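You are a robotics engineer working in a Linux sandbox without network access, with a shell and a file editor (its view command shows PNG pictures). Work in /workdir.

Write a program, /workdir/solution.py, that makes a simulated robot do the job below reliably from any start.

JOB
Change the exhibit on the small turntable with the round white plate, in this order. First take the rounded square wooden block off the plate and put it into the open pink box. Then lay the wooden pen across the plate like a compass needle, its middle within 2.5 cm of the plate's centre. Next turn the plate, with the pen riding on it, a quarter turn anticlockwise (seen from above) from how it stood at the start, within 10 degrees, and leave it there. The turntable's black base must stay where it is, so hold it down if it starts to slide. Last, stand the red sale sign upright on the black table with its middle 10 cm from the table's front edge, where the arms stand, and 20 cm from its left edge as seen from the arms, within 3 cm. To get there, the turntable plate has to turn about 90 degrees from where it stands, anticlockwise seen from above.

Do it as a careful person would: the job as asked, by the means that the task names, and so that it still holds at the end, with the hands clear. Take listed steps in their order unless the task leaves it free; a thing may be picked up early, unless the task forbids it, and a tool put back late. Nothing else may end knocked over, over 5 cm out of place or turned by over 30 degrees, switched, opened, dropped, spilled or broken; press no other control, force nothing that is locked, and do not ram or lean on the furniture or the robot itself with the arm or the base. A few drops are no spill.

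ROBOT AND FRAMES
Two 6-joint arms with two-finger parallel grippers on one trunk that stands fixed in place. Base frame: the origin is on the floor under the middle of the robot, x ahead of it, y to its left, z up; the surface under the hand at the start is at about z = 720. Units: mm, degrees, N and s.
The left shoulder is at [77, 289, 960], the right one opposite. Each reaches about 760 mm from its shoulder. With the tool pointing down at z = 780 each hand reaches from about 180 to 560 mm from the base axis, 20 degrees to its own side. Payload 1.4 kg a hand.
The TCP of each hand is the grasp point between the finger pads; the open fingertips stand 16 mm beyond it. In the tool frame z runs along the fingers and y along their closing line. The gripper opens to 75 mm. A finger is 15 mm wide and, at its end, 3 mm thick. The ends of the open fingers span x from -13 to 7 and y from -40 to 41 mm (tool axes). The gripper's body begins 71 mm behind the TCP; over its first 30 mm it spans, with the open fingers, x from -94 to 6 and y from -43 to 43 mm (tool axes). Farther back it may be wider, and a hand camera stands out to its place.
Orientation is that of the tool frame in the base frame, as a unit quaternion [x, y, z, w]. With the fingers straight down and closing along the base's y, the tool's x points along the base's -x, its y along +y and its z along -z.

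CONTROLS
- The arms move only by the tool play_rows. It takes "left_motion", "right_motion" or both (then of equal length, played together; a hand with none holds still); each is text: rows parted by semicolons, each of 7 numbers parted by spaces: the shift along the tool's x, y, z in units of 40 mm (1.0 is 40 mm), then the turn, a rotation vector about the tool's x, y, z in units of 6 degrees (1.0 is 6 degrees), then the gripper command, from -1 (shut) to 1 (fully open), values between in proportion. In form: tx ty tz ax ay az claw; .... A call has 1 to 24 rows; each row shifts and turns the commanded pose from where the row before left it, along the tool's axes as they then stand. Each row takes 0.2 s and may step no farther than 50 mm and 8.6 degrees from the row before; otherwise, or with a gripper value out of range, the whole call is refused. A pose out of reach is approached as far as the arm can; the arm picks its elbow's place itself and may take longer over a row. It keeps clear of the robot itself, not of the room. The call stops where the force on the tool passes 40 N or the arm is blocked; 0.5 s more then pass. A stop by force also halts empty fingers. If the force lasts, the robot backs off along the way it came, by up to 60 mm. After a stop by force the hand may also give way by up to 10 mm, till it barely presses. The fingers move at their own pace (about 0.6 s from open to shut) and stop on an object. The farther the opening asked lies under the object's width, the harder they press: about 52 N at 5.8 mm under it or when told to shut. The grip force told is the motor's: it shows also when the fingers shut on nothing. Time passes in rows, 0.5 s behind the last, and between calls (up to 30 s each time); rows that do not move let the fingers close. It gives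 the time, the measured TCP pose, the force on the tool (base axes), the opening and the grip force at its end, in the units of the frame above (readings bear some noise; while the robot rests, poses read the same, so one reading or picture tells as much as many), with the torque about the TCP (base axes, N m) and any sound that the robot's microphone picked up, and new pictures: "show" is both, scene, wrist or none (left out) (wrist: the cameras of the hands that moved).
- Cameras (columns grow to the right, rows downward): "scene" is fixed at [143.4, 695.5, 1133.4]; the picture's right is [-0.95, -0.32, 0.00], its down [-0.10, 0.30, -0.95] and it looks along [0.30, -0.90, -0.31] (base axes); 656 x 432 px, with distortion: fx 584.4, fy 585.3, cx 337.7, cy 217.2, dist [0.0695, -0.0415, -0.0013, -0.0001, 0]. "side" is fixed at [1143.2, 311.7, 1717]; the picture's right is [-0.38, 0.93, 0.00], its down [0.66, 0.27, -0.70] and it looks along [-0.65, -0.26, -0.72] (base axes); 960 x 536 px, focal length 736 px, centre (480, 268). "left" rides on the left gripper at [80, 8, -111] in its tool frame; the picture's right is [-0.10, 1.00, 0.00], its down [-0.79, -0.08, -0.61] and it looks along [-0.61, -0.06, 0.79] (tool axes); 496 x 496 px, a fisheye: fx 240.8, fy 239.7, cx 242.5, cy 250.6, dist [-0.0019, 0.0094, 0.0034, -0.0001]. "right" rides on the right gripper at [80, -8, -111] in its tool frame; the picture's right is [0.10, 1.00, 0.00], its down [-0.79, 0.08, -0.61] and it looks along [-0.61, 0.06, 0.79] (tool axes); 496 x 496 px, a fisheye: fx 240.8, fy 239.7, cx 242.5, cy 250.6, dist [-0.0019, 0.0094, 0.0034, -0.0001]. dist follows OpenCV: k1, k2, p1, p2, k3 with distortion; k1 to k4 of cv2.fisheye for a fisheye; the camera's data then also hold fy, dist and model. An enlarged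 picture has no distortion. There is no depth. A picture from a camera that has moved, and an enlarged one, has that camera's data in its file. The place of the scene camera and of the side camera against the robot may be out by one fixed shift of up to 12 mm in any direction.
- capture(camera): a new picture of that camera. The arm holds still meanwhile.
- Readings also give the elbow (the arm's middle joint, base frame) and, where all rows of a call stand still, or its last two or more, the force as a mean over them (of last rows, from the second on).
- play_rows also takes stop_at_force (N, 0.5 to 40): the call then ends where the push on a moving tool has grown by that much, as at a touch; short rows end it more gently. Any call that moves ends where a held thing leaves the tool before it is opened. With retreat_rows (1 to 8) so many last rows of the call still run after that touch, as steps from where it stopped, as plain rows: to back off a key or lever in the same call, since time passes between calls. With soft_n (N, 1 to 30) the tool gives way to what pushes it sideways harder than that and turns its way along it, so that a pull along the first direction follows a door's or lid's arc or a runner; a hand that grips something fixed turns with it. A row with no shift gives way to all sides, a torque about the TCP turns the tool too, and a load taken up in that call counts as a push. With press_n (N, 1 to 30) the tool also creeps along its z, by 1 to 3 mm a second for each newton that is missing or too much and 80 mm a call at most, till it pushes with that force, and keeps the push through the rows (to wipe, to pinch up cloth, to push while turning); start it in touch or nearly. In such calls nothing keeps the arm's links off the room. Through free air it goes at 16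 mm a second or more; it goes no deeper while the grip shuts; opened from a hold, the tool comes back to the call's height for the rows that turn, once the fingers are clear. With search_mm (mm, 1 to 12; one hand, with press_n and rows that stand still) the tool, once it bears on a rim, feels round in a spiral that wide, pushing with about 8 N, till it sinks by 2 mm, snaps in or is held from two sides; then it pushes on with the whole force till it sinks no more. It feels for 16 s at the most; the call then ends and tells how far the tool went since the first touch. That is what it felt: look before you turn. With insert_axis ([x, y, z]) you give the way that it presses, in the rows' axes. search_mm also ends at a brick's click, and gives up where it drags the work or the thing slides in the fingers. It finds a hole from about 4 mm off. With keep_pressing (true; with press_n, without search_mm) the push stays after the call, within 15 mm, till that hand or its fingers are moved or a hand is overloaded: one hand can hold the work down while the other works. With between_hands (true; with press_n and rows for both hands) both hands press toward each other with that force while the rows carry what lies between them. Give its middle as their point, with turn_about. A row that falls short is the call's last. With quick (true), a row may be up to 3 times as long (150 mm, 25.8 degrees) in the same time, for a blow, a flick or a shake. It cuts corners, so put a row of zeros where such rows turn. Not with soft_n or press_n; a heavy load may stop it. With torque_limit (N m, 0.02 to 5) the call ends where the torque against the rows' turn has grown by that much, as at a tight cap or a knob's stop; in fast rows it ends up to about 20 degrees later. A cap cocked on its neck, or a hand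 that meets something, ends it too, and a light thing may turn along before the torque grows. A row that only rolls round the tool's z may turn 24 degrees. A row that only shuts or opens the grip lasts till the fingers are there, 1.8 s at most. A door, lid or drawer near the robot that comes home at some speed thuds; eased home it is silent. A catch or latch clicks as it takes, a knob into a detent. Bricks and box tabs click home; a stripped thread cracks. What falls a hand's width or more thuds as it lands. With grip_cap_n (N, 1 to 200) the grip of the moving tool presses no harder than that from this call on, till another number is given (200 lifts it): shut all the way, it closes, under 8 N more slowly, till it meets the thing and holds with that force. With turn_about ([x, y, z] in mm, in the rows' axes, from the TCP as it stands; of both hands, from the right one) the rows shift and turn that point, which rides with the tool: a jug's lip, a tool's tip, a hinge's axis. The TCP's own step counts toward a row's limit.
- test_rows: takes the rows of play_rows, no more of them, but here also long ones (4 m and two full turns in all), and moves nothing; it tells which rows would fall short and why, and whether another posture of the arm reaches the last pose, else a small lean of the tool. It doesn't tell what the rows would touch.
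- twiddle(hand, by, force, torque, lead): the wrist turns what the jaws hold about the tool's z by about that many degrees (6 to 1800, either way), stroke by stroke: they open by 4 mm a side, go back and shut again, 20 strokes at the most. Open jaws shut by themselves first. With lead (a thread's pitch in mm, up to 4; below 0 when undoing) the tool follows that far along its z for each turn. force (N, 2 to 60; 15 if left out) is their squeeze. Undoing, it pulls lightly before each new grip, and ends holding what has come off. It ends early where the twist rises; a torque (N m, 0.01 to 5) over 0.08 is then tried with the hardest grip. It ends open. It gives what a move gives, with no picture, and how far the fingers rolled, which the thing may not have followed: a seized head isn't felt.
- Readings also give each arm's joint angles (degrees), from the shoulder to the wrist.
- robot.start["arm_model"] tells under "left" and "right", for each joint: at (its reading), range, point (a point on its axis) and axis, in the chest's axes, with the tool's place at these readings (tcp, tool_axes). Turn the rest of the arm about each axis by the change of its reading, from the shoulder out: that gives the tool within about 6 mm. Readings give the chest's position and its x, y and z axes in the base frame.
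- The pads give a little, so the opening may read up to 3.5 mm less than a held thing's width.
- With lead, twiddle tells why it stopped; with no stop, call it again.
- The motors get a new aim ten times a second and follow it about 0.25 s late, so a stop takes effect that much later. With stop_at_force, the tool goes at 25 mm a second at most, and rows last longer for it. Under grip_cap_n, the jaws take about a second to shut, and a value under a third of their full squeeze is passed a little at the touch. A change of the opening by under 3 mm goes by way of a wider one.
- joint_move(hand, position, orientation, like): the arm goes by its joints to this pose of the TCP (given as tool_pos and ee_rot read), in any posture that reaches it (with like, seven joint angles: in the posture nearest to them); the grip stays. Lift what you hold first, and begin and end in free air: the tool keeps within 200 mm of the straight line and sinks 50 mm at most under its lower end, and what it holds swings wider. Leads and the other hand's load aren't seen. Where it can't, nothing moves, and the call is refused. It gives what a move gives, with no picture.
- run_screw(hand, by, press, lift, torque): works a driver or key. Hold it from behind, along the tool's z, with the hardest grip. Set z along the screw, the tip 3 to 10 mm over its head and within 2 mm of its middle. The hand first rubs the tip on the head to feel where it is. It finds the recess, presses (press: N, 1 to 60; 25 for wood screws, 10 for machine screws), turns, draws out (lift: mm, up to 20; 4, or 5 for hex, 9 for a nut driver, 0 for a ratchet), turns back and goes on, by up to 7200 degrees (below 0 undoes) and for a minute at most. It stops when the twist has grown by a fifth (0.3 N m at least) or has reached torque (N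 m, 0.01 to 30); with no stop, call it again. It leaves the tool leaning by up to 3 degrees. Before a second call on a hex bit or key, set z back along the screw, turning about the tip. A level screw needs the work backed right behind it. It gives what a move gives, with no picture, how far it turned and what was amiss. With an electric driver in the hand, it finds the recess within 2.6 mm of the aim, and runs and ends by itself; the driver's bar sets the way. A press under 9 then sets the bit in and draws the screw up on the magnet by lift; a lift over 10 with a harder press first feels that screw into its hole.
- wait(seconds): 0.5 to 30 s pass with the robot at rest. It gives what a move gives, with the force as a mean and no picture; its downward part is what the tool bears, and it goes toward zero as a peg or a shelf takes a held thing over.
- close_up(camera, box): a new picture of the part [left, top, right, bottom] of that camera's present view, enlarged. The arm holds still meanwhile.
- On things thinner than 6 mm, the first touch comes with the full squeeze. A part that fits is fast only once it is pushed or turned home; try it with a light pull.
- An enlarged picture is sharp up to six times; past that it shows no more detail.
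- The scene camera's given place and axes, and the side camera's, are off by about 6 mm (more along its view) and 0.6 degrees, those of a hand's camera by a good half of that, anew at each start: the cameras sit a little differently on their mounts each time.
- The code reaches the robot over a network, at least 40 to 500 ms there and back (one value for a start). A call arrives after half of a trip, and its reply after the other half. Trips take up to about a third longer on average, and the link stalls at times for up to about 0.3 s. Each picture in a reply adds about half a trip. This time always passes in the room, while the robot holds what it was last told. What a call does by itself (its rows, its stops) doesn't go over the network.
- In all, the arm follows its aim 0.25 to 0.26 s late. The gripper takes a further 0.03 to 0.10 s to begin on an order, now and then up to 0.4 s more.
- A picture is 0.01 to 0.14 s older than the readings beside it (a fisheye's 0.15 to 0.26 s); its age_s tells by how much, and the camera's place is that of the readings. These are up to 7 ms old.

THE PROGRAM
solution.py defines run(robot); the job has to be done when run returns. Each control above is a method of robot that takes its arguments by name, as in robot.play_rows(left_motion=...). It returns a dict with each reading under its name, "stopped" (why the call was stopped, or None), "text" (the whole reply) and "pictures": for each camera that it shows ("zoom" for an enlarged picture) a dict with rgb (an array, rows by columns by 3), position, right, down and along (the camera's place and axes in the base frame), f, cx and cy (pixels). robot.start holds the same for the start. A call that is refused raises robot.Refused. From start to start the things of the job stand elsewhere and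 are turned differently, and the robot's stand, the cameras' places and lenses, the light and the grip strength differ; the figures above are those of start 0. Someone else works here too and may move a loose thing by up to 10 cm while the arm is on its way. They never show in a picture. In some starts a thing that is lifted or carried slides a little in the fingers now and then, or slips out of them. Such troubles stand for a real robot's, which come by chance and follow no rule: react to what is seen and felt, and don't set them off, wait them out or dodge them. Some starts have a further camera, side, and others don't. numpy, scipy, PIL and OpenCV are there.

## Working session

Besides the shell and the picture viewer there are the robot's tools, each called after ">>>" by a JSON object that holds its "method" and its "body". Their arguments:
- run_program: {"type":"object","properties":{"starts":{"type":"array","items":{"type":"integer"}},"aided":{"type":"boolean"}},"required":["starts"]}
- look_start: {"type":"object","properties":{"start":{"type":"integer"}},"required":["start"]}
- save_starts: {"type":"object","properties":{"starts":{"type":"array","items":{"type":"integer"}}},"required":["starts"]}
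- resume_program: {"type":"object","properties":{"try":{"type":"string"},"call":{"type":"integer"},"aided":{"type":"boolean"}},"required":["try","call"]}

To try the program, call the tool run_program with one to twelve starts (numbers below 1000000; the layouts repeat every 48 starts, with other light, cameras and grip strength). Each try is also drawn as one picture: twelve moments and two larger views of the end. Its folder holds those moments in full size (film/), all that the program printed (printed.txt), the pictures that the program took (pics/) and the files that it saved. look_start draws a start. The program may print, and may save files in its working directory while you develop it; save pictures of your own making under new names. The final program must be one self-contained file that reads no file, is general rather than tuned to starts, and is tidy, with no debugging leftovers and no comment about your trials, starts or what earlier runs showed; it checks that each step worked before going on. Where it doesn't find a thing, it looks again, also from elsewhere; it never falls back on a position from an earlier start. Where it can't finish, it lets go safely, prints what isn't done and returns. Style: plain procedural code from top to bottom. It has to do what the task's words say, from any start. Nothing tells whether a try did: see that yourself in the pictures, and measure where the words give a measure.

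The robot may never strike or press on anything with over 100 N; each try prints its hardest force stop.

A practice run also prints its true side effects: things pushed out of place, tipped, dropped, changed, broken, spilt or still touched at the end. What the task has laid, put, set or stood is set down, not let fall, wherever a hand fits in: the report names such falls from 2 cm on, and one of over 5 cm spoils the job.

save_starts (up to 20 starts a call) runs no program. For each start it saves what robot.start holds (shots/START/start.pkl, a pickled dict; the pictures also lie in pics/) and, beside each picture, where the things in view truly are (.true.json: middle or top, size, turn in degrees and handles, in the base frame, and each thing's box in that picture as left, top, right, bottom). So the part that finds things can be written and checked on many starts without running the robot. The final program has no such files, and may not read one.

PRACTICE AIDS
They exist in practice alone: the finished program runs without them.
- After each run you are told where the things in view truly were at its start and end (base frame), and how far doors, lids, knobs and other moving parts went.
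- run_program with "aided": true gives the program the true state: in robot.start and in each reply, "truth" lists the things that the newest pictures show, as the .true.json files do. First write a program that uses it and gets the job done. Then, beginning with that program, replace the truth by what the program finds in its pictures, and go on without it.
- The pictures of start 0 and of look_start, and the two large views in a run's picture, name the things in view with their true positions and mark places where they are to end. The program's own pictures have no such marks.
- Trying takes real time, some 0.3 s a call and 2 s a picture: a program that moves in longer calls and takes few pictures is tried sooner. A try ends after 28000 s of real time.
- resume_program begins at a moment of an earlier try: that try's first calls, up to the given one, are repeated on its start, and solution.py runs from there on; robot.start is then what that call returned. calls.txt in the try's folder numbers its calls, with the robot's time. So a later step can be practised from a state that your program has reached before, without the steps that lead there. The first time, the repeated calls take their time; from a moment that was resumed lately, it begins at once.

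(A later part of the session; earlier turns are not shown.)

>>> {"method": "run_program", "body": {"starts": [1023,1024,1025,1026,1029,1031], "aided": true}}

```text
start 1023: the program ran to its end; ended at 256 s after 156 calls; force stops 0; side effects: none; picture: runs/035_start1023/film.png
truly, at the start (base frame, mm): wooden soap bar middle [430.0, -60.0, 782.0], turned -90.0 degrees; gift box top [348.0, -297.0, 724.0], turned -134.0 degrees; wooden pen middle [471.0, 125.0, 741.0], turned 0.0 degrees; show turntable top top [430.0, -50.0, 762.0], turned -90.0 degrees; turntable plate middle [430.0, -50.0, 758.0], turned to 0.0 degrees (shut 0.0, open 360.0); sale sign middle [704.0, -64.0, 805.0], turned -90.0 degrees; display table front strip top [355.0, -300.0, 720.0], turned -90.0 degrees; show turntable middle [411.0, -50.0, 736.0], turned -90.0 degrees; turntable key middle [318.0, -50.0, 745.0], slid to -0.0 (shut 0.0, open 3.0); gift box middle [348.0, -297.0, 746.0], turned -134.0 degrees; near case latch middle [683.0, -324.0, 888.0], turned to 176.0 degrees (shut 0.0, open 176.0)
truly, at the end (base frame, mm): wooden soap bar middle [343.0, -299.0, 743.0], turned -178.0 degrees; gift box top [348.0, -297.0, 724.0], turned -134.0 degrees; wooden pen middle [426.0, -52.0, 783.0], turned 46.0 degrees; show turntable top top [430.0, -50.0, 762.0], turned 0.0 degrees; turntable plate middle [430.0, -50.0, 758.0], turned to 90.4 degrees (shut 0.0, open 360.0); sale sign middle [324.0, 156.0, 805.0], turned -84.0 degrees; display table front strip top [355.0, -300.0, 720.0], turned -90.0 degrees; show turntable middle [411.0, -50.0, 736.0], turned -90.0 degrees; gift box middle [348.0, -297.0, 746.0], turned -134.0 degrees; turntable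 key middle [318.0, -50.0, 745.0], slid to -0.0 (shut 0.0, open 3.0); near case latch middle [683.0, -324.0, 888.0], turned to 176.0 degrees (shut 0.0, open 176.0); near stay arm middle [538.0, -694.0, 982.0], turned to -0.0 degrees (shut -4.0, open 175.0)
truly, parts that move: turntable plate turns from 0 (shut) to 360 (open) degrees: 0 at the start, -6.2 to 90.4 on the way, 90.4 at the end; turntable key slides from 0 (shut) to 3 (open) mm: -0 at the start, -0 to -0 on the way, -0 at the end; near case latch turns from 0 (shut) to 176 (open) degrees: 176 at the start, 176 to 176 on the way, 176 at the end; near stay arm turns from -4 (shut) to 175 (open) degrees: -0 at the start, -0 to -0 on the way, -0 at the end
setback: the fingers missed the block
study q1.09 [440. -11. 778.] y-89 t0 TRUE ([433.0, -5.0, 782.0], -86.0, 0)
done
calls 156 pictures 43 cpu 36

start 1024: the program ran to its end; ended at 232 s after 160 calls; force stops 0; side effects: none; picture: runs/035_start1024/film.png
truly, at the start (base frame, mm): wooden soap bar middle [430.0, -60.0, 782.0], turned -90.0 degrees; gift box top [387.0, -414.0, 724.0], turned 83.0 degrees; wooden pen middle [487.0, 151.0, 741.0], turned 0.0 degrees; show turntable top top [430.0, -50.0, 762.0], turned -90.0 degrees; turntable plate middle [430.0, -50.0, 758.0], turned to 0.0 degrees (shut 0.0, open 360.0); sale sign middle [651.0, 28.0, 805.0], turned -90.0 degrees; display table front strip top [355.0, -300.0, 720.0], turned -90.0 degrees; show turntable middle [411.0, -50.0, 736.0], turned -90.0 degrees; turntable key middle [318.0, -50.0, 745.0], slid to -0.0 (shut 0.0, open 3.0); gift box middle [387.0, -414.0, 746.0], turned 83.0 degrees; near case latch middle [683.0, -324.0, 888.0], turned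 to 176.0 degrees (shut 0.0, open 176.0)
truly, at the end (base frame, mm): wooden soap bar middle [386.0, -414.0, 743.0], turned 169.0 degrees; gift box top [387.0, -414.0, 724.0], turned 83.0 degrees; wooden pen middle [430.0, -52.0, 783.0], turned 49.0 degrees; show turntable top top [430.0, -50.0, 762.0], turned 0.0 degrees; turntable plate middle [430.0, -50.0, 758.0], turned to 90.3 degrees (shut 0.0, open 360.0); sale sign middle [314.0, 173.0, 805.0], turned -90.0 degrees; display table front strip top [355.0, -300.0, 720.0], turned -90.0 degrees; show turntable middle [411.0, -50.0, 736.0], turned -90.0 degrees; gift box middle [387.0, -414.0, 746.0], turned 83.0 degrees; turntable key middle [318.0, -50.0, 745.0], slid to -0.0 (shut 0.0, open 3.0); near case latch middle [683.0, -324.0, 888.0], turned to 176.0 degrees (shut 0.0, open 176.0); near stay arm middle [538.0, -694.0, 982.0], turned to -0.0 degrees (shut -4.0, open 175.0)
truly, parts that move: turntable plate turns from 0 (shut) to 360 (open) degrees: 0 at the start, -4.7 to 90.3 on the way, 90.3 at the end; turntable key slides from 0 (shut) to 3 (open) mm: -0 at the start, -0 to -0 on the way, -0 at the end; near case latch turns from 0 (shut) to 176 (open) degrees: 176 at the start, 176 to 176 on the way, 176 at the end; near stay arm turns from -4 (shut) to 175 (open) degrees: -0 at the start, -0 to -0 on the way, -0 at the end
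setback: the sign isn't at its place
done
calls 160 pictures 37 cpu 27

start 1025: the program ran to its end; ended at 267 s after 149 calls; force stops 0; side effects: none; picture: runs/035_start1025/film.png
truly, at the start (base frame, mm): wooden soap bar middle [430.0, -60.0, 782.0], turned -90.0 degrees; gift box top [317.0, -342.0, 724.0], turned -72.0 degrees; wooden pen middle [494.0, 130.0, 741.0], turned 0.0 degrees; show turntable top top [430.0, -50.0, 762.0], turned -90.0 degrees; turntable plate middle [430.0, -50.0, 758.0], turned to 0.0 degrees (shut 0.0, open 360.0); sale sign middle [613.0, -75.0, 805.0], turned -90.0 degrees; display table front strip top [355.0, -300.0, 720.0], turned -90.0 degrees; show turntable middle [411.0, -50.0, 736.0], turned -90.0 degrees; turntable key middle [318.0, -50.0, 745.0], slid to -0.0 (shut 0.0, open 3.0); gift box middle [317.0, -342.0, 746.0], turned -72.0 degrees; near case latch middle [683.0, -324.0, 888.0], turned to 176.0 degrees (shut 0.0, open 176.0)
truly, at the end (base frame, mm): wooden soap bar middle [317.0, -345.0, 743.0], turned 168.0 degrees; gift box top [317.0, -342.0, 724.0], turned -72.0 degrees; wooden pen middle [428.0, -53.0, 783.0], turned 44.0 degrees; show turntable top top [430.0, -50.0, 762.0], turned 0.0 degrees; turntable plate middle [430.0, -50.0, 758.0], turned to 89.7 degrees (shut 0.0, open 360.0); sale sign middle [308.0, 177.0, 805.0], turned -89.0 degrees; display table front strip top [355.0, -300.0, 720.0], turned -90.0 degrees; show turntable middle [411.0, -50.0, 736.0], turned -90.0 degrees; gift box middle [317.0, -342.0, 746.0], turned -72.0 degrees; turntable key middle [318.0, -50.0, 745.0], slid to -0.0 (shut 0.0, open 3.0); near case latch middle [683.0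, -324.0, 888.0], turned to 176.0 degrees (shut 0.0, open 176.0); near stay arm middle [538.0, -694.0, 982.0], turned to -0.0 degrees (shut -4.0, open 175.0)
truly, parts that move: turntable plate turns from 0 (shut) to 360 (open) degrees: 0 at the start, -2.3 to 89.8 on the way, 89.7 at the end; turntable key slides from 0 (shut) to 3 (open) mm: -0 at the start, -0 to -0 on the way, -0 at the end; near case latch turns from 0 (shut) to 176 (open) degrees: 176 at the start, 176 to 176 on the way, 176 at the end; near stay arm turns from -4 (shut) to 175 (open) degrees: -0 at the start, -0 to -0 on the way, -0 at the end
setback: the sign isn't at its place
done
calls 149 pictures 37 cpu 24

start 1026: the program ran to its end; ended at 263 s after 152 calls; force stops 0; side effects: none; picture: runs/035_start1026/film.png
truly, at the start (base frame, mm): wooden soap bar middle [430.0, -110.0, 782.0], turned -90.0 degrees; gift box top [332.0, -276.0, 724.0], turned -171.0 degrees; wooden pen middle [483.0, 169.0, 741.0], turned 0.0 degrees; show turntable top top [430.0, -100.0, 762.0], turned -90.0 degrees; turntable plate middle [430.0, -100.0, 758.0], turned to 0.0 degrees (shut 0.0, open 360.0); sale sign middle [638.0, 51.0, 805.0], turned -90.0 degrees; display table front strip top [355.0, -350.0, 720.0], turned -90.0 degrees; show turntable middle [411.0, -100.0, 736.0], turned -90.0 degrees; turntable key middle [318.0, -100.0, 745.0], slid to -0.0 (shut 0.0, open 3.0); gift box middle [332.0, -276.0, 746.0], turned -171.0 degrees
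truly, at the end (base frame, mm): wooden soap bar middle [331.0, -278.0, 743.0], turned -178.0 degrees; gift box top [332.0, -276.0, 724.0], turned -171.0 degrees; wooden pen middle [428.0, -104.0, 783.0], turned 45.0 degrees; show turntable top top [430.0, -100.0, 762.0], turned -1.0 degrees; turntable plate middle [430.0, -100.0, 758.0], turned to 89.3 degrees (shut 0.0, open 360.0); sale sign middle [316.0, 121.0, 805.0], turned -91.0 degrees; display table front strip top [355.0, -350.0, 720.0], turned -90.0 degrees; show turntable middle [411.0, -100.0, 736.0], turned -90.0 degrees; gift box middle [332.0, -276.0, 746.0], turned -171.0 degrees; turntable key middle [318.0, -100.0, 745.0], slid to -0.0 (shut 0.0, open 3.0); near case latch middle [683.0, -374.0, 888.0], turned to 176.0 degrees (shut 0.0, open 176.0)
truly, parts that move: turntable plate turns from 0 (shut) to 360 (open) degrees: 0 at the start, -2.9 to 89.9 on the way, 89.3 at the end; turntable key slides from 0 (shut) to 3 (open) mm: -0 at the start, -0 to -0 on the way, -0 at the end; near case latch turns from 0 (shut) to 176 (open) degrees: 176 at the start, 176 to 176 on the way, 176 at the end
setback: the fingers missed the pen
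study q1.09 [494. 110. 740.] y-17 t0 TRUE ([489.0, 103.0, 741.0], -16.0, 0)
no print match
no print match
no print match
done
calls 152 pictures 41 cpu 36

start 1029: the program ran to its end; ended at 140 s after 69 calls; force stops 5, the hardest at 57 N; side effects: none; picture: runs/035_start1029/film.png
truly, at the start (base frame, mm): wooden soap bar middle [480.0, -10.0, 782.0], turned -90.0 degrees; gift box top [432.0, -315.0, 724.0], turned 83.0 degrees; wooden pen middle [516.0, 245.0, 741.0], turned 0.0 degrees; show turntable top top [480.0, 0.0, 762.0], turned -90.0 degrees; turntable plate middle [480.0, 0.0, 758.0], turned to 0.0 degrees (shut 0.0, open 360.0); sale sign middle [753.0, 179.0, 805.0], turned -90.0 degrees; display table front strip top [405.0, -250.0, 720.0], turned -90.0 degrees; show turntable middle [461.0, 0.0, 736.0], turned -90.0 degrees; turntable key middle [368.0, 0.0, 745.0], slid to -0.0 (shut 0.0, open 3.0); gift box middle [432.0, -315.0, 746.0], turned 83.0 degrees
truly, at the end (base frame, mm): wooden soap bar middle [430.0, -316.0, 743.0], turned -179.0 degrees; gift box top [432.0, -315.0, 724.0], turned 83.0 degrees; wooden pen middle [527.0, 337.0, 728.0], turned 5.0 degrees; show turntable top top [480.0, 0.0, 762.0], turned -89.0 degrees; turntable plate middle [480.0, 0.0, 758.0], turned to 1.1 degrees (shut 0.0, open 360.0); sale sign middle [753.0, 179.0, 805.0], turned -90.0 degrees; display table front strip top [405.0, -250.0, 720.0], turned -90.0 degrees; show turntable middle [461.0, 0.0, 736.0], turned -90.0 degrees; gift box middle [432.0, -315.0, 746.0], turned 83.0 degrees; turntable key middle [368.0, 0.0, 745.0], slid to -0.0 (shut 0.0, open 3.0); near case latch middle [733.0, -274.0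, 888.0], turned to 176.0 degrees (shut 0.0, open 176.0); near stay arm middle [588.0, -644.0, 982.0], turned to -0.0 degrees (shut -4.0, open 175.0)
truly, parts that move: turntable plate turns from 0 (shut) to 360 (open) degrees: 0 at the start, 0 to 1.2 on the way, 1.1 at the end; turntable key slides from 0 (shut) to 3 (open) mm: -0 at the start, -0 to -0 on the way, -0 at the end; near case latch turns from 0 (shut) to 176 (open) degrees: 176 at the start, 176 to 176 on the way, 176 at the end; near stay arm turns from -4 (shut) to 175 (open) degrees: -0 at the start, -0 to -0 on the way, -0 at the end
setback: the arm has no clear way to the pen
setback: the left arm was stopped: stopped in row 19 (left hand): the force on the tool passed its limit at 40 N (the readings are from after the stop); the commanded pose is now the measured one
setback: the left arm was stopped: stopped in row 19 (left hand): the force on the tool passed its limit at 46 N (the readings are from after the stop); the commanded pose is now the measured one
setback: the left arm was stopped: stopped in row 19 (left hand): the force on the tool passed its limit at 54 N (the readings are from after the stop); the commanded pose is now the measured one
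setback: the left arm was stopped: stopped in row 19 (left hand): the force on the tool passed its limit at 57 N (the readings are from after the stop); the commanded pose is now the measured one
setback: the left arm was stopped: stopped in row 19 (left hand): the force on the tool passed its limit at 40 N (the readings are from after the stop); the commanded pose is now the measured one
not done: lay the pen, turn the plate, stand the sign, check the exhibit
calls 69 pictures 16 cpu 19

start 1031: the program ran to its end; ended at 220 s after 130 calls; force stops 0; side effects: none; picture: runs/035_start1031/film.png
truly, at the start (base frame, mm): wooden soap bar middle [480.0, -60.0, 782.0], turned -90.0 degrees; gift box top [421.0, -379.0, 724.0], turned 34.0 degrees; wooden pen middle [491.0, 106.0, 741.0], turned 0.0 degrees; show turntable top top [480.0, -50.0, 762.0], turned -90.0 degrees; turntable plate middle [480.0, -50.0, 758.0], turned to 0.0 degrees (shut 0.0, open 360.0); sale sign middle [643.0, 128.0, 805.0], turned -90.0 degrees; display table front strip top [405.0, -300.0, 720.0], turned -90.0 degrees; show turntable middle [461.0, -50.0, 736.0], turned -90.0 degrees; turntable key middle [368.0, -50.0, 745.0], slid to -0.0 (shut 0.0, open 3.0); gift box middle [421.0, -379.0, 746.0], turned 34.0 degrees
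truly, at the end (base frame, mm): wooden soap bar middle [419.0, -380.0, 743.0], turned 173.0 degrees; gift box top [421.0, -379.0, 724.0], turned 34.0 degrees; wooden pen middle [479.0, -52.0, 783.0], turned 52.0 degrees; show turntable top top [480.0, -50.0, 762.0], turned -2.0 degrees; turntable plate middle [480.0, -50.0, 758.0], turned to 88.3 degrees (shut 0.0, open 360.0); sale sign middle [358.0, 171.0, 805.0], turned -89.0 degrees; display table front strip top [405.0, -300.0, 720.0], turned -90.0 degrees; show turntable middle [461.0, -50.0, 736.0], turned -90.0 degrees; gift box middle [421.0, -379.0, 746.0], turned 34.0 degrees; turntable key middle [368.0, -50.0, 745.0], slid to -0.0 (shut 0.0, open 3.0); near case latch middle [733.0, -324.0, 888.0], turned to 176.0 degrees (shut 0.0, open 176.0)
truly, parts that move: turntable plate turns from 0 (shut) to 360 (open) degrees: 0 at the start, -3.9 to 88.3 on the way, 88.3 at the end; turntable key slides from 0 (shut) to 3 (open) mm: -0 at the start, -0 to -0 on the way, -0 at the end; near case latch turns from 0 (shut) to 176 (open) degrees: 176 at the start, 176 to 176 on the way, 176 at the end; near stay arm turns from -4 (shut) to 175 (open) degrees: -0 at the start, -0 to -0 on the way, -0 at the end
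done
calls 130 pictures 32 cpu 19
```

```bash
cd /workdir; grep -n -e table -e 'sign q' runs/035_start1029/trace.txt | cut -c1-160; sed -n '/LOOK lay_the_pen/,$p' runs/035_start1029/trace.txt | cut -c1-220 | head -50
```

```text
10:    table q0.98 at [262.6 406.7 720. ] yaw -1 tilt 0
12:    sign q0.00 NOT FOUND  TRUE [753.0, 179.0, 805.0] yaw -90.0 tilt 0 
17:    sign q0.99 at [754. 157. 720.] yaw 85 tilt 0  TRUE [753.0, 179.0, 805.0] yaw -90.0 tilt 0 
35 LOOK lay_the_pen>transfer>find>locate
    plate q0.99 at [470.1   2.4 762. ] yaw 0 tilt 0  TRUE [480.0, 0.0, 758.0] yaw None tilt None 1.1
    pen q0.86 at [519. 240. 720.] yaw -1 tilt 0  TRUE [516.0, 245.0, 741.0] yaw 0.0 tilt 0 
    level [-1.1  2.5  2.8]
36-37 l lay_the_pen>transfer>pick_up>advance>move 13 [511 240 836] y-1 p20 err [ 0.3 -1.4 -0.5] 0.3 gap 75.1 F [-3  1 -1]
38 LOOK lay_the_pen>transfer>pick_up
    plate q0.97 at [472.1   4.5 762. ] yaw 0 tilt 0  TRUE [480.0, 0.0, 758.0] yaw None tilt None 1.1
    pen q0.34 NOT FOUND  TRUE [527.0, 337.0, 728.0] yaw 5.0 tilt 103 
    level [-0.1  3.1  2.8]
39 LOOK lay_the_pen>transfer>pick_up>locate
    plate q0.97 at [472.4   3.7 762. ] yaw 0 tilt 0  TRUE [480.0, 0.0, 758.0] yaw None tilt None 1.1
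    pen q0.66 NOT FOUND  TRUE [527.0, 337.0, 728.0] yaw 5.0 tilt 103 
    level [1.  3.2 3. ]
40-40 l lay_the_pen>transfer>pick_up>locate>travel>move 1 [335 220 980] y0 p3 err [-1.3  1.4 -1.4] 0.3 gap 75.1 F [ 0  0 -1]
41 LOOK lay_the_pen>transfer>pick_up>locate
    plate q0.95 at [470.4  -4.5 762. ] yaw 0 tilt 0  TRUE [480.0, 0.0, 758.0] yaw None tilt None 1.1
    pen q0.69 NOT FOUND  TRUE [527.0, 337.0, 728.0] yaw 5.0 tilt 103 
    level [0.7 3.7 2.2]
42-42 l lay_the_pen>transfer>pick_up>locate>travel>move 1 [380 150 990] y0 p50 err [0.4 0.2 2.2] 0.5 gap 75.1 F [ 2 -2  1]
43 LOOK lay_the_pen>transfer>pick_up>locate
    plate q0.99 at [475.2  -8.6 762. ] yaw 0 tilt 0  TRUE [480.0, 0.0, 758.0] yaw None tilt None 1.1
    pen q0.93 at [541.  349.4 732.9] yaw 3 tilt 103  TRUE [527.0, 337.0, 728.0] yaw 5.0 tilt 103 
    level [-3.9  3.4  1.4]
## setback: the arm has no clear way to the pen
44-44 l clear_hands>park>travel>move 1 [320 310 980] y0 p15 err [ 2.1 -0.2 -2.1] 0.3 gap 75.1 F [0 0 0]
46-46 l set_to_rights>study>trace>travel>move 2 [531 404 824] y100 p10 err [-89.6   6.5  40.9] 16.2 gap 71.6 F [-5 -3  0]
## setback: the left arm was stopped: stopped in row 19 (left hand): the force on the tool passed its limit at 40 N (the readings are from after the stop); the commanded pose is now the measured one
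48-48 l clear_hands>let_go>move 1 [443 412 945] y91 p18 err [ -2.8   1.3 -77.8] 1.4 gap 74.5 F [-14  -6  -9]
49-49 l clear_hands>park>travel>move 2 [320 310 980] y0 p15 err [ 8.7 -9.  18.8] 3.3 gap 75.1 F [-1  1 -2]
51-51 l set_to_rights>study>trace>travel>move 2 [531 404 824] y100 p10 err [-90.5   8.7  43. ] 16.7 gap 70.7 F [5 3 2]
## setback: the left arm was stopped: stopped in row 19 (left hand): the force on the tool passed its limit at 46 N (the readings are from after the stop); the commanded pose is now the measured one
53-53 l clear_hands>let_go>move 1 [443 414 946] y90 p17 err [ -2.8   0.2 -78. ] 0.9 gap 74.0 F [-9 -4 -6]
54-54 l clear_hands>park>travel>move 2 [320 310 980] y0 p15 err [ 8.1 -9.2 17. ] 3.1 gap 74.5 F [ 0  0 -2]
56-56 l set_to_rights>study>trace>travel>move 2 [531 404 824] y100 p10 err [-92.   16.2  44.8] 17.4 gap 74.5 F [ 5  4 -1]
## setback: the left arm was stopped: stopped in row 19 (left hand): the force on the tool passed its limit at 54 N (the readings are from after the stop); the commanded pose is now the measured one
58-58 l clear_hands>let_go>move 1 [443 415 947] y90 p17 err [ -2.6   0.1 -77.3] 0.7 gap 74.2 F [-14  -7  -8]
59-59 l clear_hands>park>travel>move 2 [320 310 980] y0 p15 err [ 7.5 -6.5 18.1] 3.3 gap 74.8 F [ 0  0 -3]
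61-61 l set_to_rights>study>trace>travel>move 2 [531 404 824] y100 p10 err [-89.   19.   52.6] 18.4 gap 73.4 F [-6 -3 -5]
## setback: the left arm was stopped: stopped in row 19 (left hand): the force on the tool passed its limit at 57 N (the readings are from after the stop); the commanded pose is now the measured one
63-63 l clear_hands>let_go>move 1 [444 417 955] y89 p16 err [ -2.1   1.2 -75.7] 1.5 gap 74.2 F [-17  -8  -9]
64-64 l clear_hands>park>travel>move 2 [320 310 980] y0 p15 err [ 6.7 -8.7 18. ] 3.0 gap 75.1 F [4 2 2]
66-66 l set_to_rights>study>trace>travel>move 2 [531 404 824] y100 p10 err [-88.6  13.7  51.1] 15.5 gap 71.8 F [-1  0  0]
## setback: the left arm was stopped: stopped in row 19 (left hand): the force on the tool passed its limit at 40 N (the readings are from after the stop); the commanded pose is now the measured one
68-68 l clear_hands>let_go>move 1 [444 419 954] y89 p16 err [ -2.6   0.1 -77.4] 0.4 gap 74.2 F [ 4  3 -6]
69-69 l clear_hands>park>travel>move 2 [320 310 980] y0 p15 err [ 5.4 -9.4 19. ] 2.6 gap 74.8 F [3 1 2]
## not done: lay the pen, turn the plate, stand the sign, check the exhibit
```

View /workdir/runs/035_start1029/film.png

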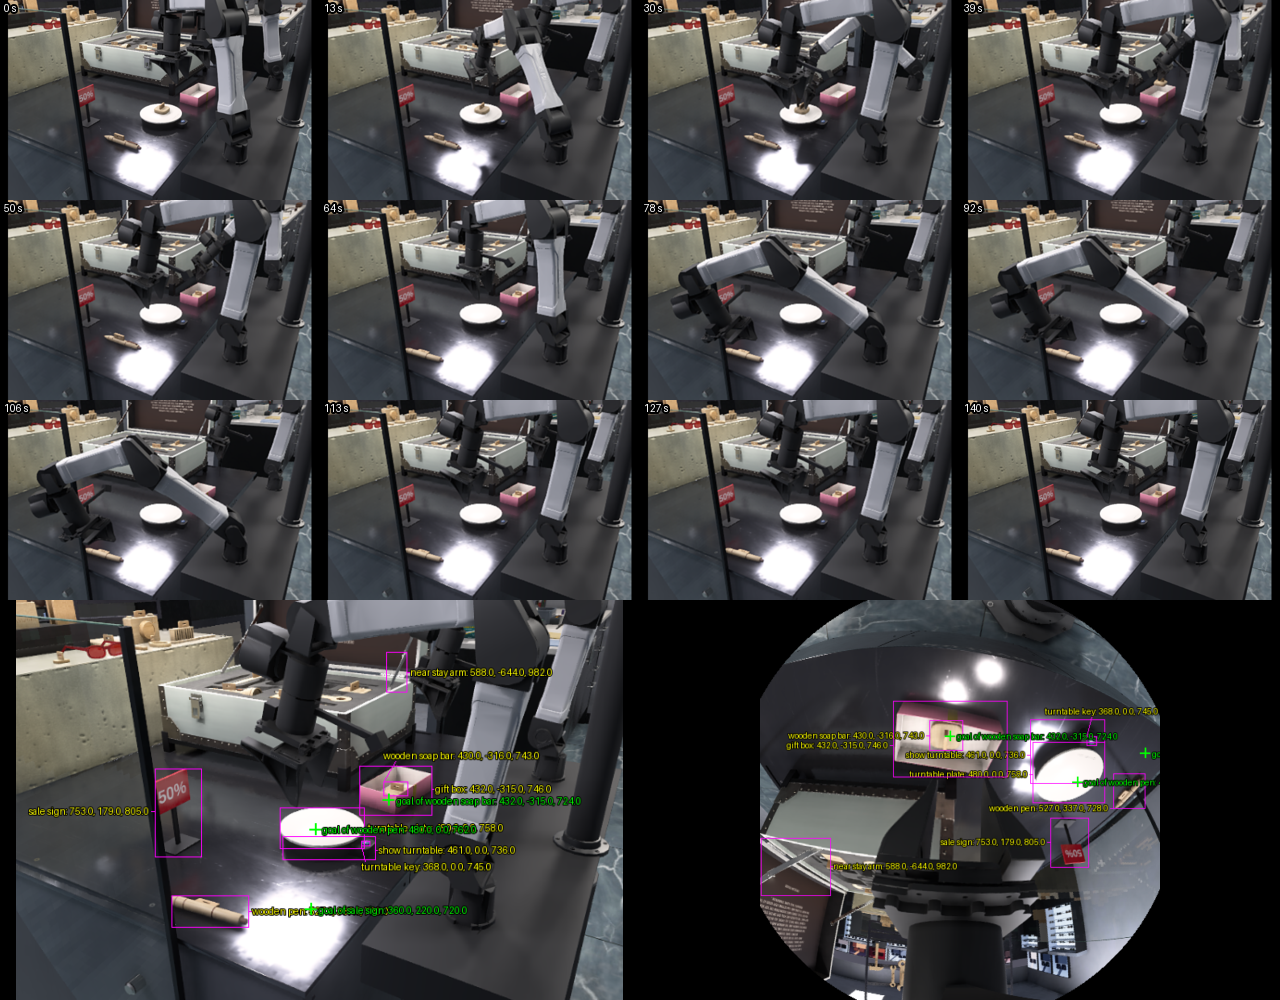

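```bash
cd /workdir && ls && wc -l src/* && cat src/a_head.py
```

```text
dev
pics
runs
shots
solution.py
src
start0
  216 src/a_head.py
  338 src/b_see.py
  219 src/c_arm.py
  577 src/d_job.py
 1350 total
"""Change the exhibit on the turntable.

The block goes into the box, the pen onto the plate, the plate is turned a quarter turn and the sign is stood at its
place.  Everything is found with the hand cameras: the known outline of a thing is fitted to the picture, and the same
fit tells how far the hand truly leans and sags, which its readings don't.  Units are mm and degrees; a pose is a
4 x 4 matrix.
"""
from contextlib import suppress
from itertools import product
from types import SimpleNamespace

import cv2
import numpy as np
from scipy.ndimage import gaussian_filter, gaussian_filter1d, grey_closing, grey_dilation, label, map_coordinates
from scipy.spatial import ConvexHull
from scipy.spatial.transform import Rotation

TABLE_Z = 720.0
PLATE_Z = 762.0
PLATE_RADIUS = 95.5
BOX_FLOOR_Z = 724.0
UP = np.array([0.0, 0.0, 1.0])


class Setback(Exception):
    """Something went otherwise than planned."""


# ---------------------------------------------------------------- poses

def frame(place=(0, 0, 0), yaw=0.0, pitch=0.0, roll=0.0):
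    pose = np.eye(4)
    pose[:3, :3] = Rotation.from_euler("ZYX", [yaw, pitch, roll], degrees=True).as_matrix()
    pose[:3, 3] = place
    return pose


def twist(step):
    """The pose made of a shift and a rotation vector."""
    pose = np.eye(4)
    pose[:3, :3] = cv2.Rodrigues(np.radians(np.array(step[3:], float)))[0]
    pose[:3, 3] = step[:3]
    return pose


def untwist(pose):
    return np.r_[pose[:3, 3], Rotation.from_matrix(pose[:3, :3]).as_rotvec(degrees=True)]


def nudged(pose, step):
    """The pose shifted along, and turned in its place about, the base's axes."""
    moved = twist(step) @ pose
    moved[:3, 3] = pose[:3, 3] + step[:3]
    return moved


def shifted(pose, shift):
    return nudged(pose, np.r_[shift, 0, 0, 0])


def levelled(pose, level):
    """The pose with its height, roll and pitch changed."""
    return nudged(pose, np.r_[0, 0, level, 0])


def inverse(pose):
    return np.linalg.inv(pose)


def carried(pose, points):
    return np.asarray(points, float) @ pose[:3, :3].T + pose[:3, 3]


def unit(vectors):
    return vectors / (np.linalg.norm(vectors, axis=-1, keepdims=True) + 1e-9)


def heading(vector):
    return np.degrees(np.arctan2(vector[1], vector[0]))


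def toward(angle):
    return np.array([np.cos(np.radians(angle)), np.sin(np.radians(angle)), 0.0])


def wrapped(angle, period=360.0):
    return (angle + period / 2) % period - period / 2


def yaw_of(pose):
    return heading(pose[:3, 0])


def tilt_of(pose):
    return np.degrees(np.arccos(np.clip(pose[2, 2], -1, 1)))


def apart(one, other):
    """The distance between two poses, seen from above."""
    return np.linalg.norm(one[:2, 3] - other[:2, 3])


def distance_between(one, other):
    """The distance between two poses, where a degree counts as two mm."""
    step = untwist(inverse(one) @ other)
    return np.linalg.norm(np.r_[step[:3], 2 * step[3:]])


# ---------------------------------------------------------------- shapes

def circle(radius, count=48):
    return radius * np.array([toward(a)[:2] for a in np.arange(count) * 360 / count])


def rounded(length, width, radius):
    return np.vstack([circle(radius, 24) + [i * (length / 2 - radius), j * (width / 2 - radius)]
                      for i in (-1, 1) for j in (-1, 1)])


def at_height(points, z):
    return np.c_[points, np.full(len(points), float(z))]


def lattice(xs, ys, zs):
    return np.array([(x, y, z) for x in xs for y in ys for z in zs], float)


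def round_bar(sections):
    return np.vstack([np.c_[np.full(16, x), circle(radius, 16) + [0, 10.5]] for x, radius in sections])


def rim(length, width):
    xs, ys = np.linspace(-length / 2, length / 2, 15), np.linspace(-width / 2, width / 2, 9)
    return np.vstack([lattice(xs, ys[[0, -1]], [0]), lattice(xs[[0, -1]], ys, [0])])[:, :2]


def rest(pose=np.eye(4), grip=None, width=None, beyond=0):
    """A way that a thing can lie: its pose over its footprint, the point in the footprint's frame where the fingers
    take it, its width there, and how far their tips go beyond that point."""
    return SimpleNamespace(pose=pose, grip=grip, width=width, beyond=beyond)


def rest_of(thing, pose):
    return max(thing.rests, key=lambda one: one.pose[2, :3] @ pose[2, :3])


def footprint(thing, pose):
    return pose @ inverse(rest_of(thing, pose).pose)


def lowest(thing, pose):
    return carried(pose, np.vstack([*thing.parts, thing.bulk]))[:, 2].min()


# A thing's frame has its origin in the middle of its foot and x along its length.  "parts" are convex and make up the
# outline in the pictures; "inside" and "outside" are points that show its colour and points that don't; "bulk" is what
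# the arms keep away from; "turns" are the ways round that look much alike; "enough" is the quality that a fit needs.
# "leans" are the pitches and rolls that a fall may leave it in, and "stopovers" more ways to take it up from there and
# put it down again.
PLATE = SimpleNamespace(
    name="plate", colour="pale", yaws=[0], turns=[0], enough=0.72, freedom=(20, 20, 0, 0, 0, 0), rests=[rest()],
    parts=[at_height(circle(PLATE_RADIUS), 0)],
    inside=at_height(np.vstack([circle(84, 24), circle(60, 12)]), 0), outside=at_height(circle(108, 32), 0),
    bulk=np.vstack([*(at_height(circle(radius, int(radius / 2)), 0) for radius in (PLATE_RADIUS, 87, 77, 60, 30)),
                    at_height(circle(PLATE_RADIUS), -30), lattice((-125, -108), (-20, 0, 20), [-14])]))
BOX = SimpleNamespace(
    name="box", colour="pale", yaws=range(0, 180, 10), turns=[0], enough=0.7, freedom=(20, 20, 0, 0, 0, 12),
    rests=[rest()],
    parts=[lattice((-95.2, 95.2), (-55.2, 55.2), [52])],
    inside=lattice((-80, -40, 0, 40, 80), (-41, 0, 41), [52]),
    outside=np.vstack([lattice((-80, -40, 0, 40, 80), (-64, 64), [52]), lattice((-104, 104), (-40, 0, 40), [52])]),
    bulk=np.vstack([at_height(rim(188, 108), z) for z in (26, 52)]))
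BLOCK = SimpleNamespace(
    name="block", colour="wood", yaws=range(0, 90, 10), turns=[0, 90], enough=0.65, freedom=(20, 20, 0, 0, 0, 15),
    rests=[rest(grip=(0, 0, 24.5), width=7)],
    leans=[(0, 0), (0, 45), (45, 0), (35, 35), (-35, 35), (0, 90), (90, 0), (0, 143), (122, 0), (0, 180)],
    stopovers=[rest(frame(pitch=tilt) @ frame((0, 0, -9), spin), grip=(0, 0, 0), width=62, beyond=beyond)
               for tilt in (0, 25, 40, 55, 90, 122) for spin in range(0, 360, 90) for beyond in (8, 0)],
    parts=[np.vstack([at_height(rounded(62, 62, 17.5), 0), at_height(rounded(62, 62, 17.5), 16),
                      at_height(rounded(58, 58, 15.5), 18)]),
           lattice((-18, 18), (-3.5, 3.5), (18, 39))],
    inside=lattice((-20, 0, 20), (-20, 0, 20), [12]), outside=at_height(circle(50, 16), 12),
    bulk=np.vstack([at_height(circle(35, 16), 0), at_height(circle(35, 16), 18), lattice((-18, 0, 18), [0], [39])]))
PEN_ROLLED = {side: frame((0, 5 * side, 10.5), roll=103 * side) @ frame((0, 0, -10.5)) for side in (1, -1)}
PEN = SimpleNamespace(
    name="pen", colour="wood", yaws=range(0, 180, 10), turns=[0, 180], enough=0.7, freedom=(20, 20, 0, 0, 0, 12),
    rests=[rest(grip=(3, 0, 26), width=7)] + [rest(pose, (-33, 4 * side, 2), 23) for side, pose in PEN_ROLLED.items()],
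    leans=list(product((-25, 0, 25), (-103, 0, 103))),
    stopovers=[rest(pose, (end, 4 * side, 5), 23) for side, pose in [(0, frame()), *PEN_ROLLED.items()]
               for end in (-72, 54)],
    parts=[round_bar([(-79, 10.5), (60, 10.5), (86, 3)]), round_bar([(-92, 6), (-79, 6)]),
           lattice((-13, 33), (-3.5, 3.5), (19, 41))],
    inside=lattice(range(-70, 71, 14), (-4, 4), [14]),
    outside=np.vstack([lattice(range(-70, 71, 28), (-30, 30), [14]), lattice((-104, -114, 102, 112), (-4, 4), [14])]),
    bulk=np.vstack([lattice(range(-90, 91, 12), (-9, 9), (0, 19)), lattice((-13, 2, 18, 33), [0], [41])]))
SIGN = SimpleNamespace(
    name="sign", colour="red", yaws=range(0, 180, 10), turns=[0], enough=0.68, freedom=(20, 20, 0, 0, 0, 15),
    rests=[rest(grip=(0, 0, 136), width=6)],
    parts=[lattice((-50, 50), (-3, 3), (95, 170))],
    inside=np.vstack([lattice((-42, -21, 0, 21, 42), [0], (103, 162)), lattice((-44, 44), [0], (122, 142))]),
    outside=np.vstack([lattice((-40, -20, 0, 20, 40), [0], (83, 182)), lattice((-62, 62), [0], (105, 132, 160))]),
    bulk=np.vstack([lattice(np.linspace(-50, 50, 9), [0], np.linspace(95, 170, 6)),
                    lattice([0], [0], range(15, 95, 15)), lattice((-40, 0, 40), (-30, 0, 30), [0])]))
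# The table's frame is its front left corner, with x pointing away from the arms.  Its outline is that of the corner
# alone, and its bulk is the pane on its left edge and the near corner of the display case.
TABLE = SimpleNamespace(
    name="table", colour="table", yaws=range(-9, 10, 3), turns=[0], enough=0.78, freedom=(20, 20, 0, 0, 0, 6),
    rests=[rest()],
    parts=[lattice((0, 140), (-140, 0), [0])],
    inside=np.vstack([lattice([12], range(-15, -140, -15), [0]), lattice(range(15, 140, 15), [-12], [0])]),
    outside=np.vstack([lattice([-12], range(-15, -140, -15), [0]), lattice(range(15, 140, 15), [12], [0])]),
    bulk=np.vstack([lattice(range(250, 620, 30), [-8], range(40, 540, 30)),
                    lattice([312], range(-700, -980, -25), range(25, 226, 25)),
                    lattice(range(337, 540, 25), [-700], range(25, 226, 25))]))
BEYOND_THE_TABLE = lattice(range(0, 141, 20), (15, 35, 55), [0]), lattice((-12, -24, -36), range(-10, -71, -12), [0])
THINGS = (PLATE, BOX, BLOCK, PEN, SIGN, TABLE)
```

```bash
cd /workdir && cat src/c_arm.py
```

```text
# ---------------------------------------------------------------- arms

SHOULDERS = {"left": (60, 300, 960), "right": (60, -300, 960)}
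UPPER_ARM, FOREARM, WRIST = 264.0, 252.2, 74.0
WRIST_TO_TOOL = np.array([44.0, 0.0, 166.4])
JOINT_RANGES = np.array([(-140, 140), (-88, 118), (-12, 161), (-74, 102), (-88, 88), (-118, 118)])
FINGERTIP = np.array([3.0, 0.0, 16.0])
OPEN = 75.0


def pointing(place, yaw, pitch):
    """The hand at a place, heading along yaw, with its fingers raised by pitch from straight down."""
    return frame(place, yaw, 180 - pitch)


def new_arm(name, readings):
    """level and white: see new_view.  lag: how far each joint trails its command.  load and hold: the thing in the
    fingers and its pose in the tool frame.  stops: the poses where the hand has run into something."""
    arm = SimpleNamespace(name=name, shoulder=np.array(SHOULDERS[name], float), level=np.array([-4.0, 0.0, 0.0]),
                          white=np.ones(3), lag=np.zeros(6), opening=OPEN, load=None, hold=None, stops=[])
    note(arm, readings)
    return arm


def note(arm, readings):
    arm.tool = frame(readings[arm.name + "_tool_pos"])
    arm.tool[:3, :3] = Rotation.from_quat(readings[arm.name + "_ee_rot"]).as_matrix()
    arm.gap = readings[arm.name + "_finger_gap"]
    arm.upthrust = readings[arm.name + "_wrist_force"][2]


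def hand_of(arm):
    return levelled(arm.tool, arm.level)


def joints_for(arm, tool):
    """The joint angles for a pose of the tool, and how much of the arm's reach is to spare there."""
    wrist = carried(tool, -WRIST_TO_TOOL) - arm.shoulder
    turn = heading(wrist)
    fingers = tool[:3, 2] @ frame(yaw=turn)[:3, :3]
    lean, swing = heading(fingers[[2, 0]]) % 360, -np.degrees(np.arcsin(np.clip(fingers[1], -1, 1)))
    roll = yaw_of(inverse(frame(yaw=turn, pitch=lean, roll=swing)) @ tool)
    end = np.array([wrist[2], np.hypot(*wrist[:2]) - 20]) - WRIST * toward(lean)[:2]
    cosine = (end @ end - UPPER_ARM ** 2 - FOREARM ** 2) / (2 * UPPER_ARM * FOREARM)
    elbow = np.degrees(np.arccos(np.clip(cosine, -1, 1)))
    shoulder = heading(end) - heading(UPPER_ARM * toward(0) + FOREARM * toward(elbow))
    joints = np.array([turn, shoulder, elbow, lean - shoulder - elbow, swing, roll])
    return joints, UPPER_ARM + FOREARM - np.linalg.norm(end)


def links(arm, joints):
    """The frames of the forearm, the wrist and the tool."""
    turn, shoulder, elbow, bend, swing, roll = joints
    upper_arm = frame(arm.shoulder, yaw=turn) @ frame((20, 0, 0), pitch=shoulder)
    forearm = upper_arm @ frame((0, 0, UPPER_ARM), pitch=elbow)
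    wrist = forearm @ frame((0, 0, FOREARM), pitch=bend)
    return forearm, wrist, wrist @ frame((0, 0, WRIST), roll=swing) @ frame(yaw=roll) @ frame(WRIST_TO_TOOL)


def between(start, end, stride, turn=6.0):
    """Evenly spaced poses after the start, on the straight way to the end."""
    step = np.r_[end[:3, 3] - start[:3, 3], untwist(end @ inverse(start))[3:]]
    count = int(max(np.linalg.norm(step[:3]) / stride, np.linalg.norm(step[3:]) / turn)) + 1
    return [nudged(start, step * k / count) for k in range(1, count + 1)]


def play(robot, arm, steps, openings):
    rows = [" ".join(f"{value:.4f}" for value in (*step[:3] / 40, *step[3:] / 6, 2 * opening / OPEN - 1))
            for step, opening in zip(steps, openings)]
    arm.opening = openings[-1]
    for first in range(0, len(rows), 24):
        reply = robot.play_rows(**{arm.name + "_motion": "; ".join(rows[first:first + 24])})
        note(arm, reply)
        if reply["stopped"]:
            arm.lag = np.zeros(6)
            arm.stops += [] if arm.load else [hand_of(arm)]
            raise Setback(f"the {arm.name} arm was stopped: {reply['stopped']}")


def follow(robot, arm, tools, opening):
    """Lead the tool through poses as it reads them.  Each joint is sent ahead by what friction makes it trail."""
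    joints = joints_for(arm, arm.tool)[0]
    command, steps = links(arm, joints + arm.lag)[2], []
    for tool in tools:
        before, joints = joints, joints_for(arm, tool)[0]
        friction = np.array([0.18, 0.1 + apart(tool, frame(arm.shoulder)) / 850, 0.42, 0.3, 0.3, 0.25])
        arm.lag = np.clip(arm.lag + 4 * (joints - before), -friction, friction)
        for pose in between(command, links(arm, joints + arm.lag)[2], 45, 8):
            steps.append(untwist(inverse(command) @ pose))
            command = pose
    steps.append(np.zeros(6))
    play(robot, arm, steps, np.linspace(arm.opening, opening, len(steps) + 1)[1:])


def move(robot, arm, goals, stride=30.0, corrections=0, opening=None):
    """Take the hand through true poses in straight lines, by strides of so many mm."""
    tools = [arm.tool]
    for goal in goals:
        tools += between(tools[-1], levelled(goal, -arm.level), stride)
    follow(robot, arm, tools[1:], arm.opening if opening is None else opening)
    for _ in range(corrections):
        if np.linalg.norm(arm.tool[:3, 3] - tools[-1][:3, 3]) > 2:
            follow(robot, arm, between(arm.tool, tools[-1], stride), arm.opening)


def grip(robot, arm, opening):
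    play(robot, arm, np.zeros((3, 6)), [opening] * 3)


# ---------------------------------------------------------------- planning

def solid(corners):
    return np.unique(ConvexHull(corners).equations.round(4), axis=0)


FINGERS = {side: solid(finger_points(0, side)) for side in (1, -1)}
GRIPPER = [solid(lattice((6, -94), (-50, 50), (-58, -110))), solid(lattice((-8, -80), (-38, 38), (-110, -200))),
           solid(lattice((66, 108), (-28, 28), (-100, -144)))]
FOREARM_LINK = solid(lattice((-35, 35), (-35, 35), (0, FOREARM)))
WRIST_LINK = [solid(lattice((-40, 40), (-42, 42), (-38, WRIST + 35))),
              solid(lattice((-88, -40), (-30, 30), (WRIST - 30, WRIST + 30)))]
ROBOT_BEAM = lattice((130, 170), range(-420, 421, 15), (820, 850, 880))
IMPOSSIBLE = 100.0


def obstacles(places, without=()):
    """Points on what the arms keep away from.  They stand square to the table: any turn that it seems to have is the
    hand's own error, and is taken out about the plate."""
    poses = {name: pose for name, pose in places.items() if name not in without}
    if "table" in poses and "plate" in places:
        plate, table = places["plate"], places["table"]
        poses["table"] = plate @ frame(yaw=-yaw_of(table)) @ inverse(plate) @ table
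    return np.vstack([ROBOT_BEAM] + [carried(poses[thing.name], thing.bulk) for thing in THINGS if thing.name in poses])


def awkwardness(arm, hand, cloud, opening, hold=None):
    """A cost that grows as the arm nears its limits, or as it or its load nears a cloud of points."""
    joints, spare = joints_for(arm, hand)
    margin = np.minimum(joints - JOINT_RANGES[:, 0], JOINT_RANGES[:, 1] - joints).min()
    cost = max(0, 1.15 - spare / 17) ** 2 + max(0, 1.15 - margin / 12) ** 2
    if cost > 4:
        return IMPOSSIBLE * cost
    forearm, wrist, _ = links(arm, joints)
    parts = [(forearm, FOREARM_LINK, 30)] + [(wrist, part, 30) for part in WRIST_LINK]
    parts += [(hand, part, 25) for part in GRIPPER]
    parts += [(hand @ frame((0, side * opening / 2, 0)), FINGERS[side], 15) for side in FINGERS]
    if hold is not None:
        parts.append((hand @ hold, solid(arm.load.bulk), 25))
    shortfall = max(1.15 - (carried(inverse(pose), cloud) @ faces[:, :3].T + faces[:, 3]).max(axis=1).min() / room
                    for pose, faces, room in parts)
    return IMPOSSIBLE * (cost + max(0, shortfall) ** 2)


def option(cost, hands, opening, hold=None, **details):
    """A way to do something: what it costs in itself, and the poses that the hand has to take for it."""
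    return SimpleNamespace(cost=cost, hands=hands, opening=opening, hold=hold, **details)


def cheapest(arm, options, cloud, limit=IMPOSSIBLE):
    """The best option that is possible, with its awkwardness added to its cost, or None."""
    best = None
    for candidate in sorted(options, key=lambda one: one.cost):
        bound, worst = min(limit, best.cost - candidate.cost if best else np.inf), 0.0
        for hand in candidate.hands:
            if worst < bound:
                worst = max(worst, awkwardness(arm, hand, cloud, candidate.opening, candidate.hold))
        if worst < bound:
            candidate.cost += worst
            best = candidate
    return best


def needed(plan, purpose):
    if plan is None:
        raise Setback(f"the arm has no clear way to {purpose}")
    return plan


def raised(pose, height):
    """The pose, no lower than this height."""
    return shifted(pose, UP * max(0, height - pose[2, 3]))


def swing(arm, start, goal):
    """Poses on the way that turns all joints evenly."""
    return [links(arm, joints)[2] for joints in np.linspace(joints_for(arm, start)[0], joints_for(arm, goal)[0], 7)]


def along(start, corners):
    return [pose for one, other in zip([start] + corners, corners) for pose in between(one, other, 20, 10)]


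def route(places, arm, start, goal):
    """The corners of a clear way for the hand: straight if it can be, else over or round what is in between.  A load
    is kept low where it can be."""
    climb = 0.8 if arm.load else 0.12
    ways = [(0, [goal])]
    for rise in 0, 30, 60, 100, 140, 180:
        ends = [raised(pose, min(start[2, 3], goal[2, 3]) + rise) for pose in (start, goal)]
        ways += [(1 + climb * rise, ends + [goal]), (10 + climb * rise, swing(arm, *ends) + [goal])]
    straight = between(start, goal, 2, 2)
    for distance, angle, rise in product((30, 60, 100, 140), range(0, 360, 45), (0, 30, 70)):
        detour = shifted(straight[len(straight) // 2], distance * toward(angle) + rise * UP)
        ways.append((distance / 10 + 3 * climb * rise, [detour, goal]))
    for leeway in 12, 30, 60:
        options = [option(cost, [hand for hand in along(start, corners) if distance_between(hand, start) > leeway],
                          max(arm.gap, arm.opening), arm.hold, corners=corners) for cost, corners in ways]
        way = cheapest(arm, options, obstacles(places), IMPOSSIBLE + leeway - 10)
        if way:
            return way.corners
    raise Setback(f"the {arm.name} arm has no clear way")


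def travel(robot, places, arm, goal, corrections=0):
    move(robot, arm, route(places, arm, hand_of(arm), goal), 25 if arm.load else 35, corrections)
    if distance_between(hand_of(arm), goal) > 40:
        raise Setback(f"the {arm.name} arm doesn't get where it is sent")
```

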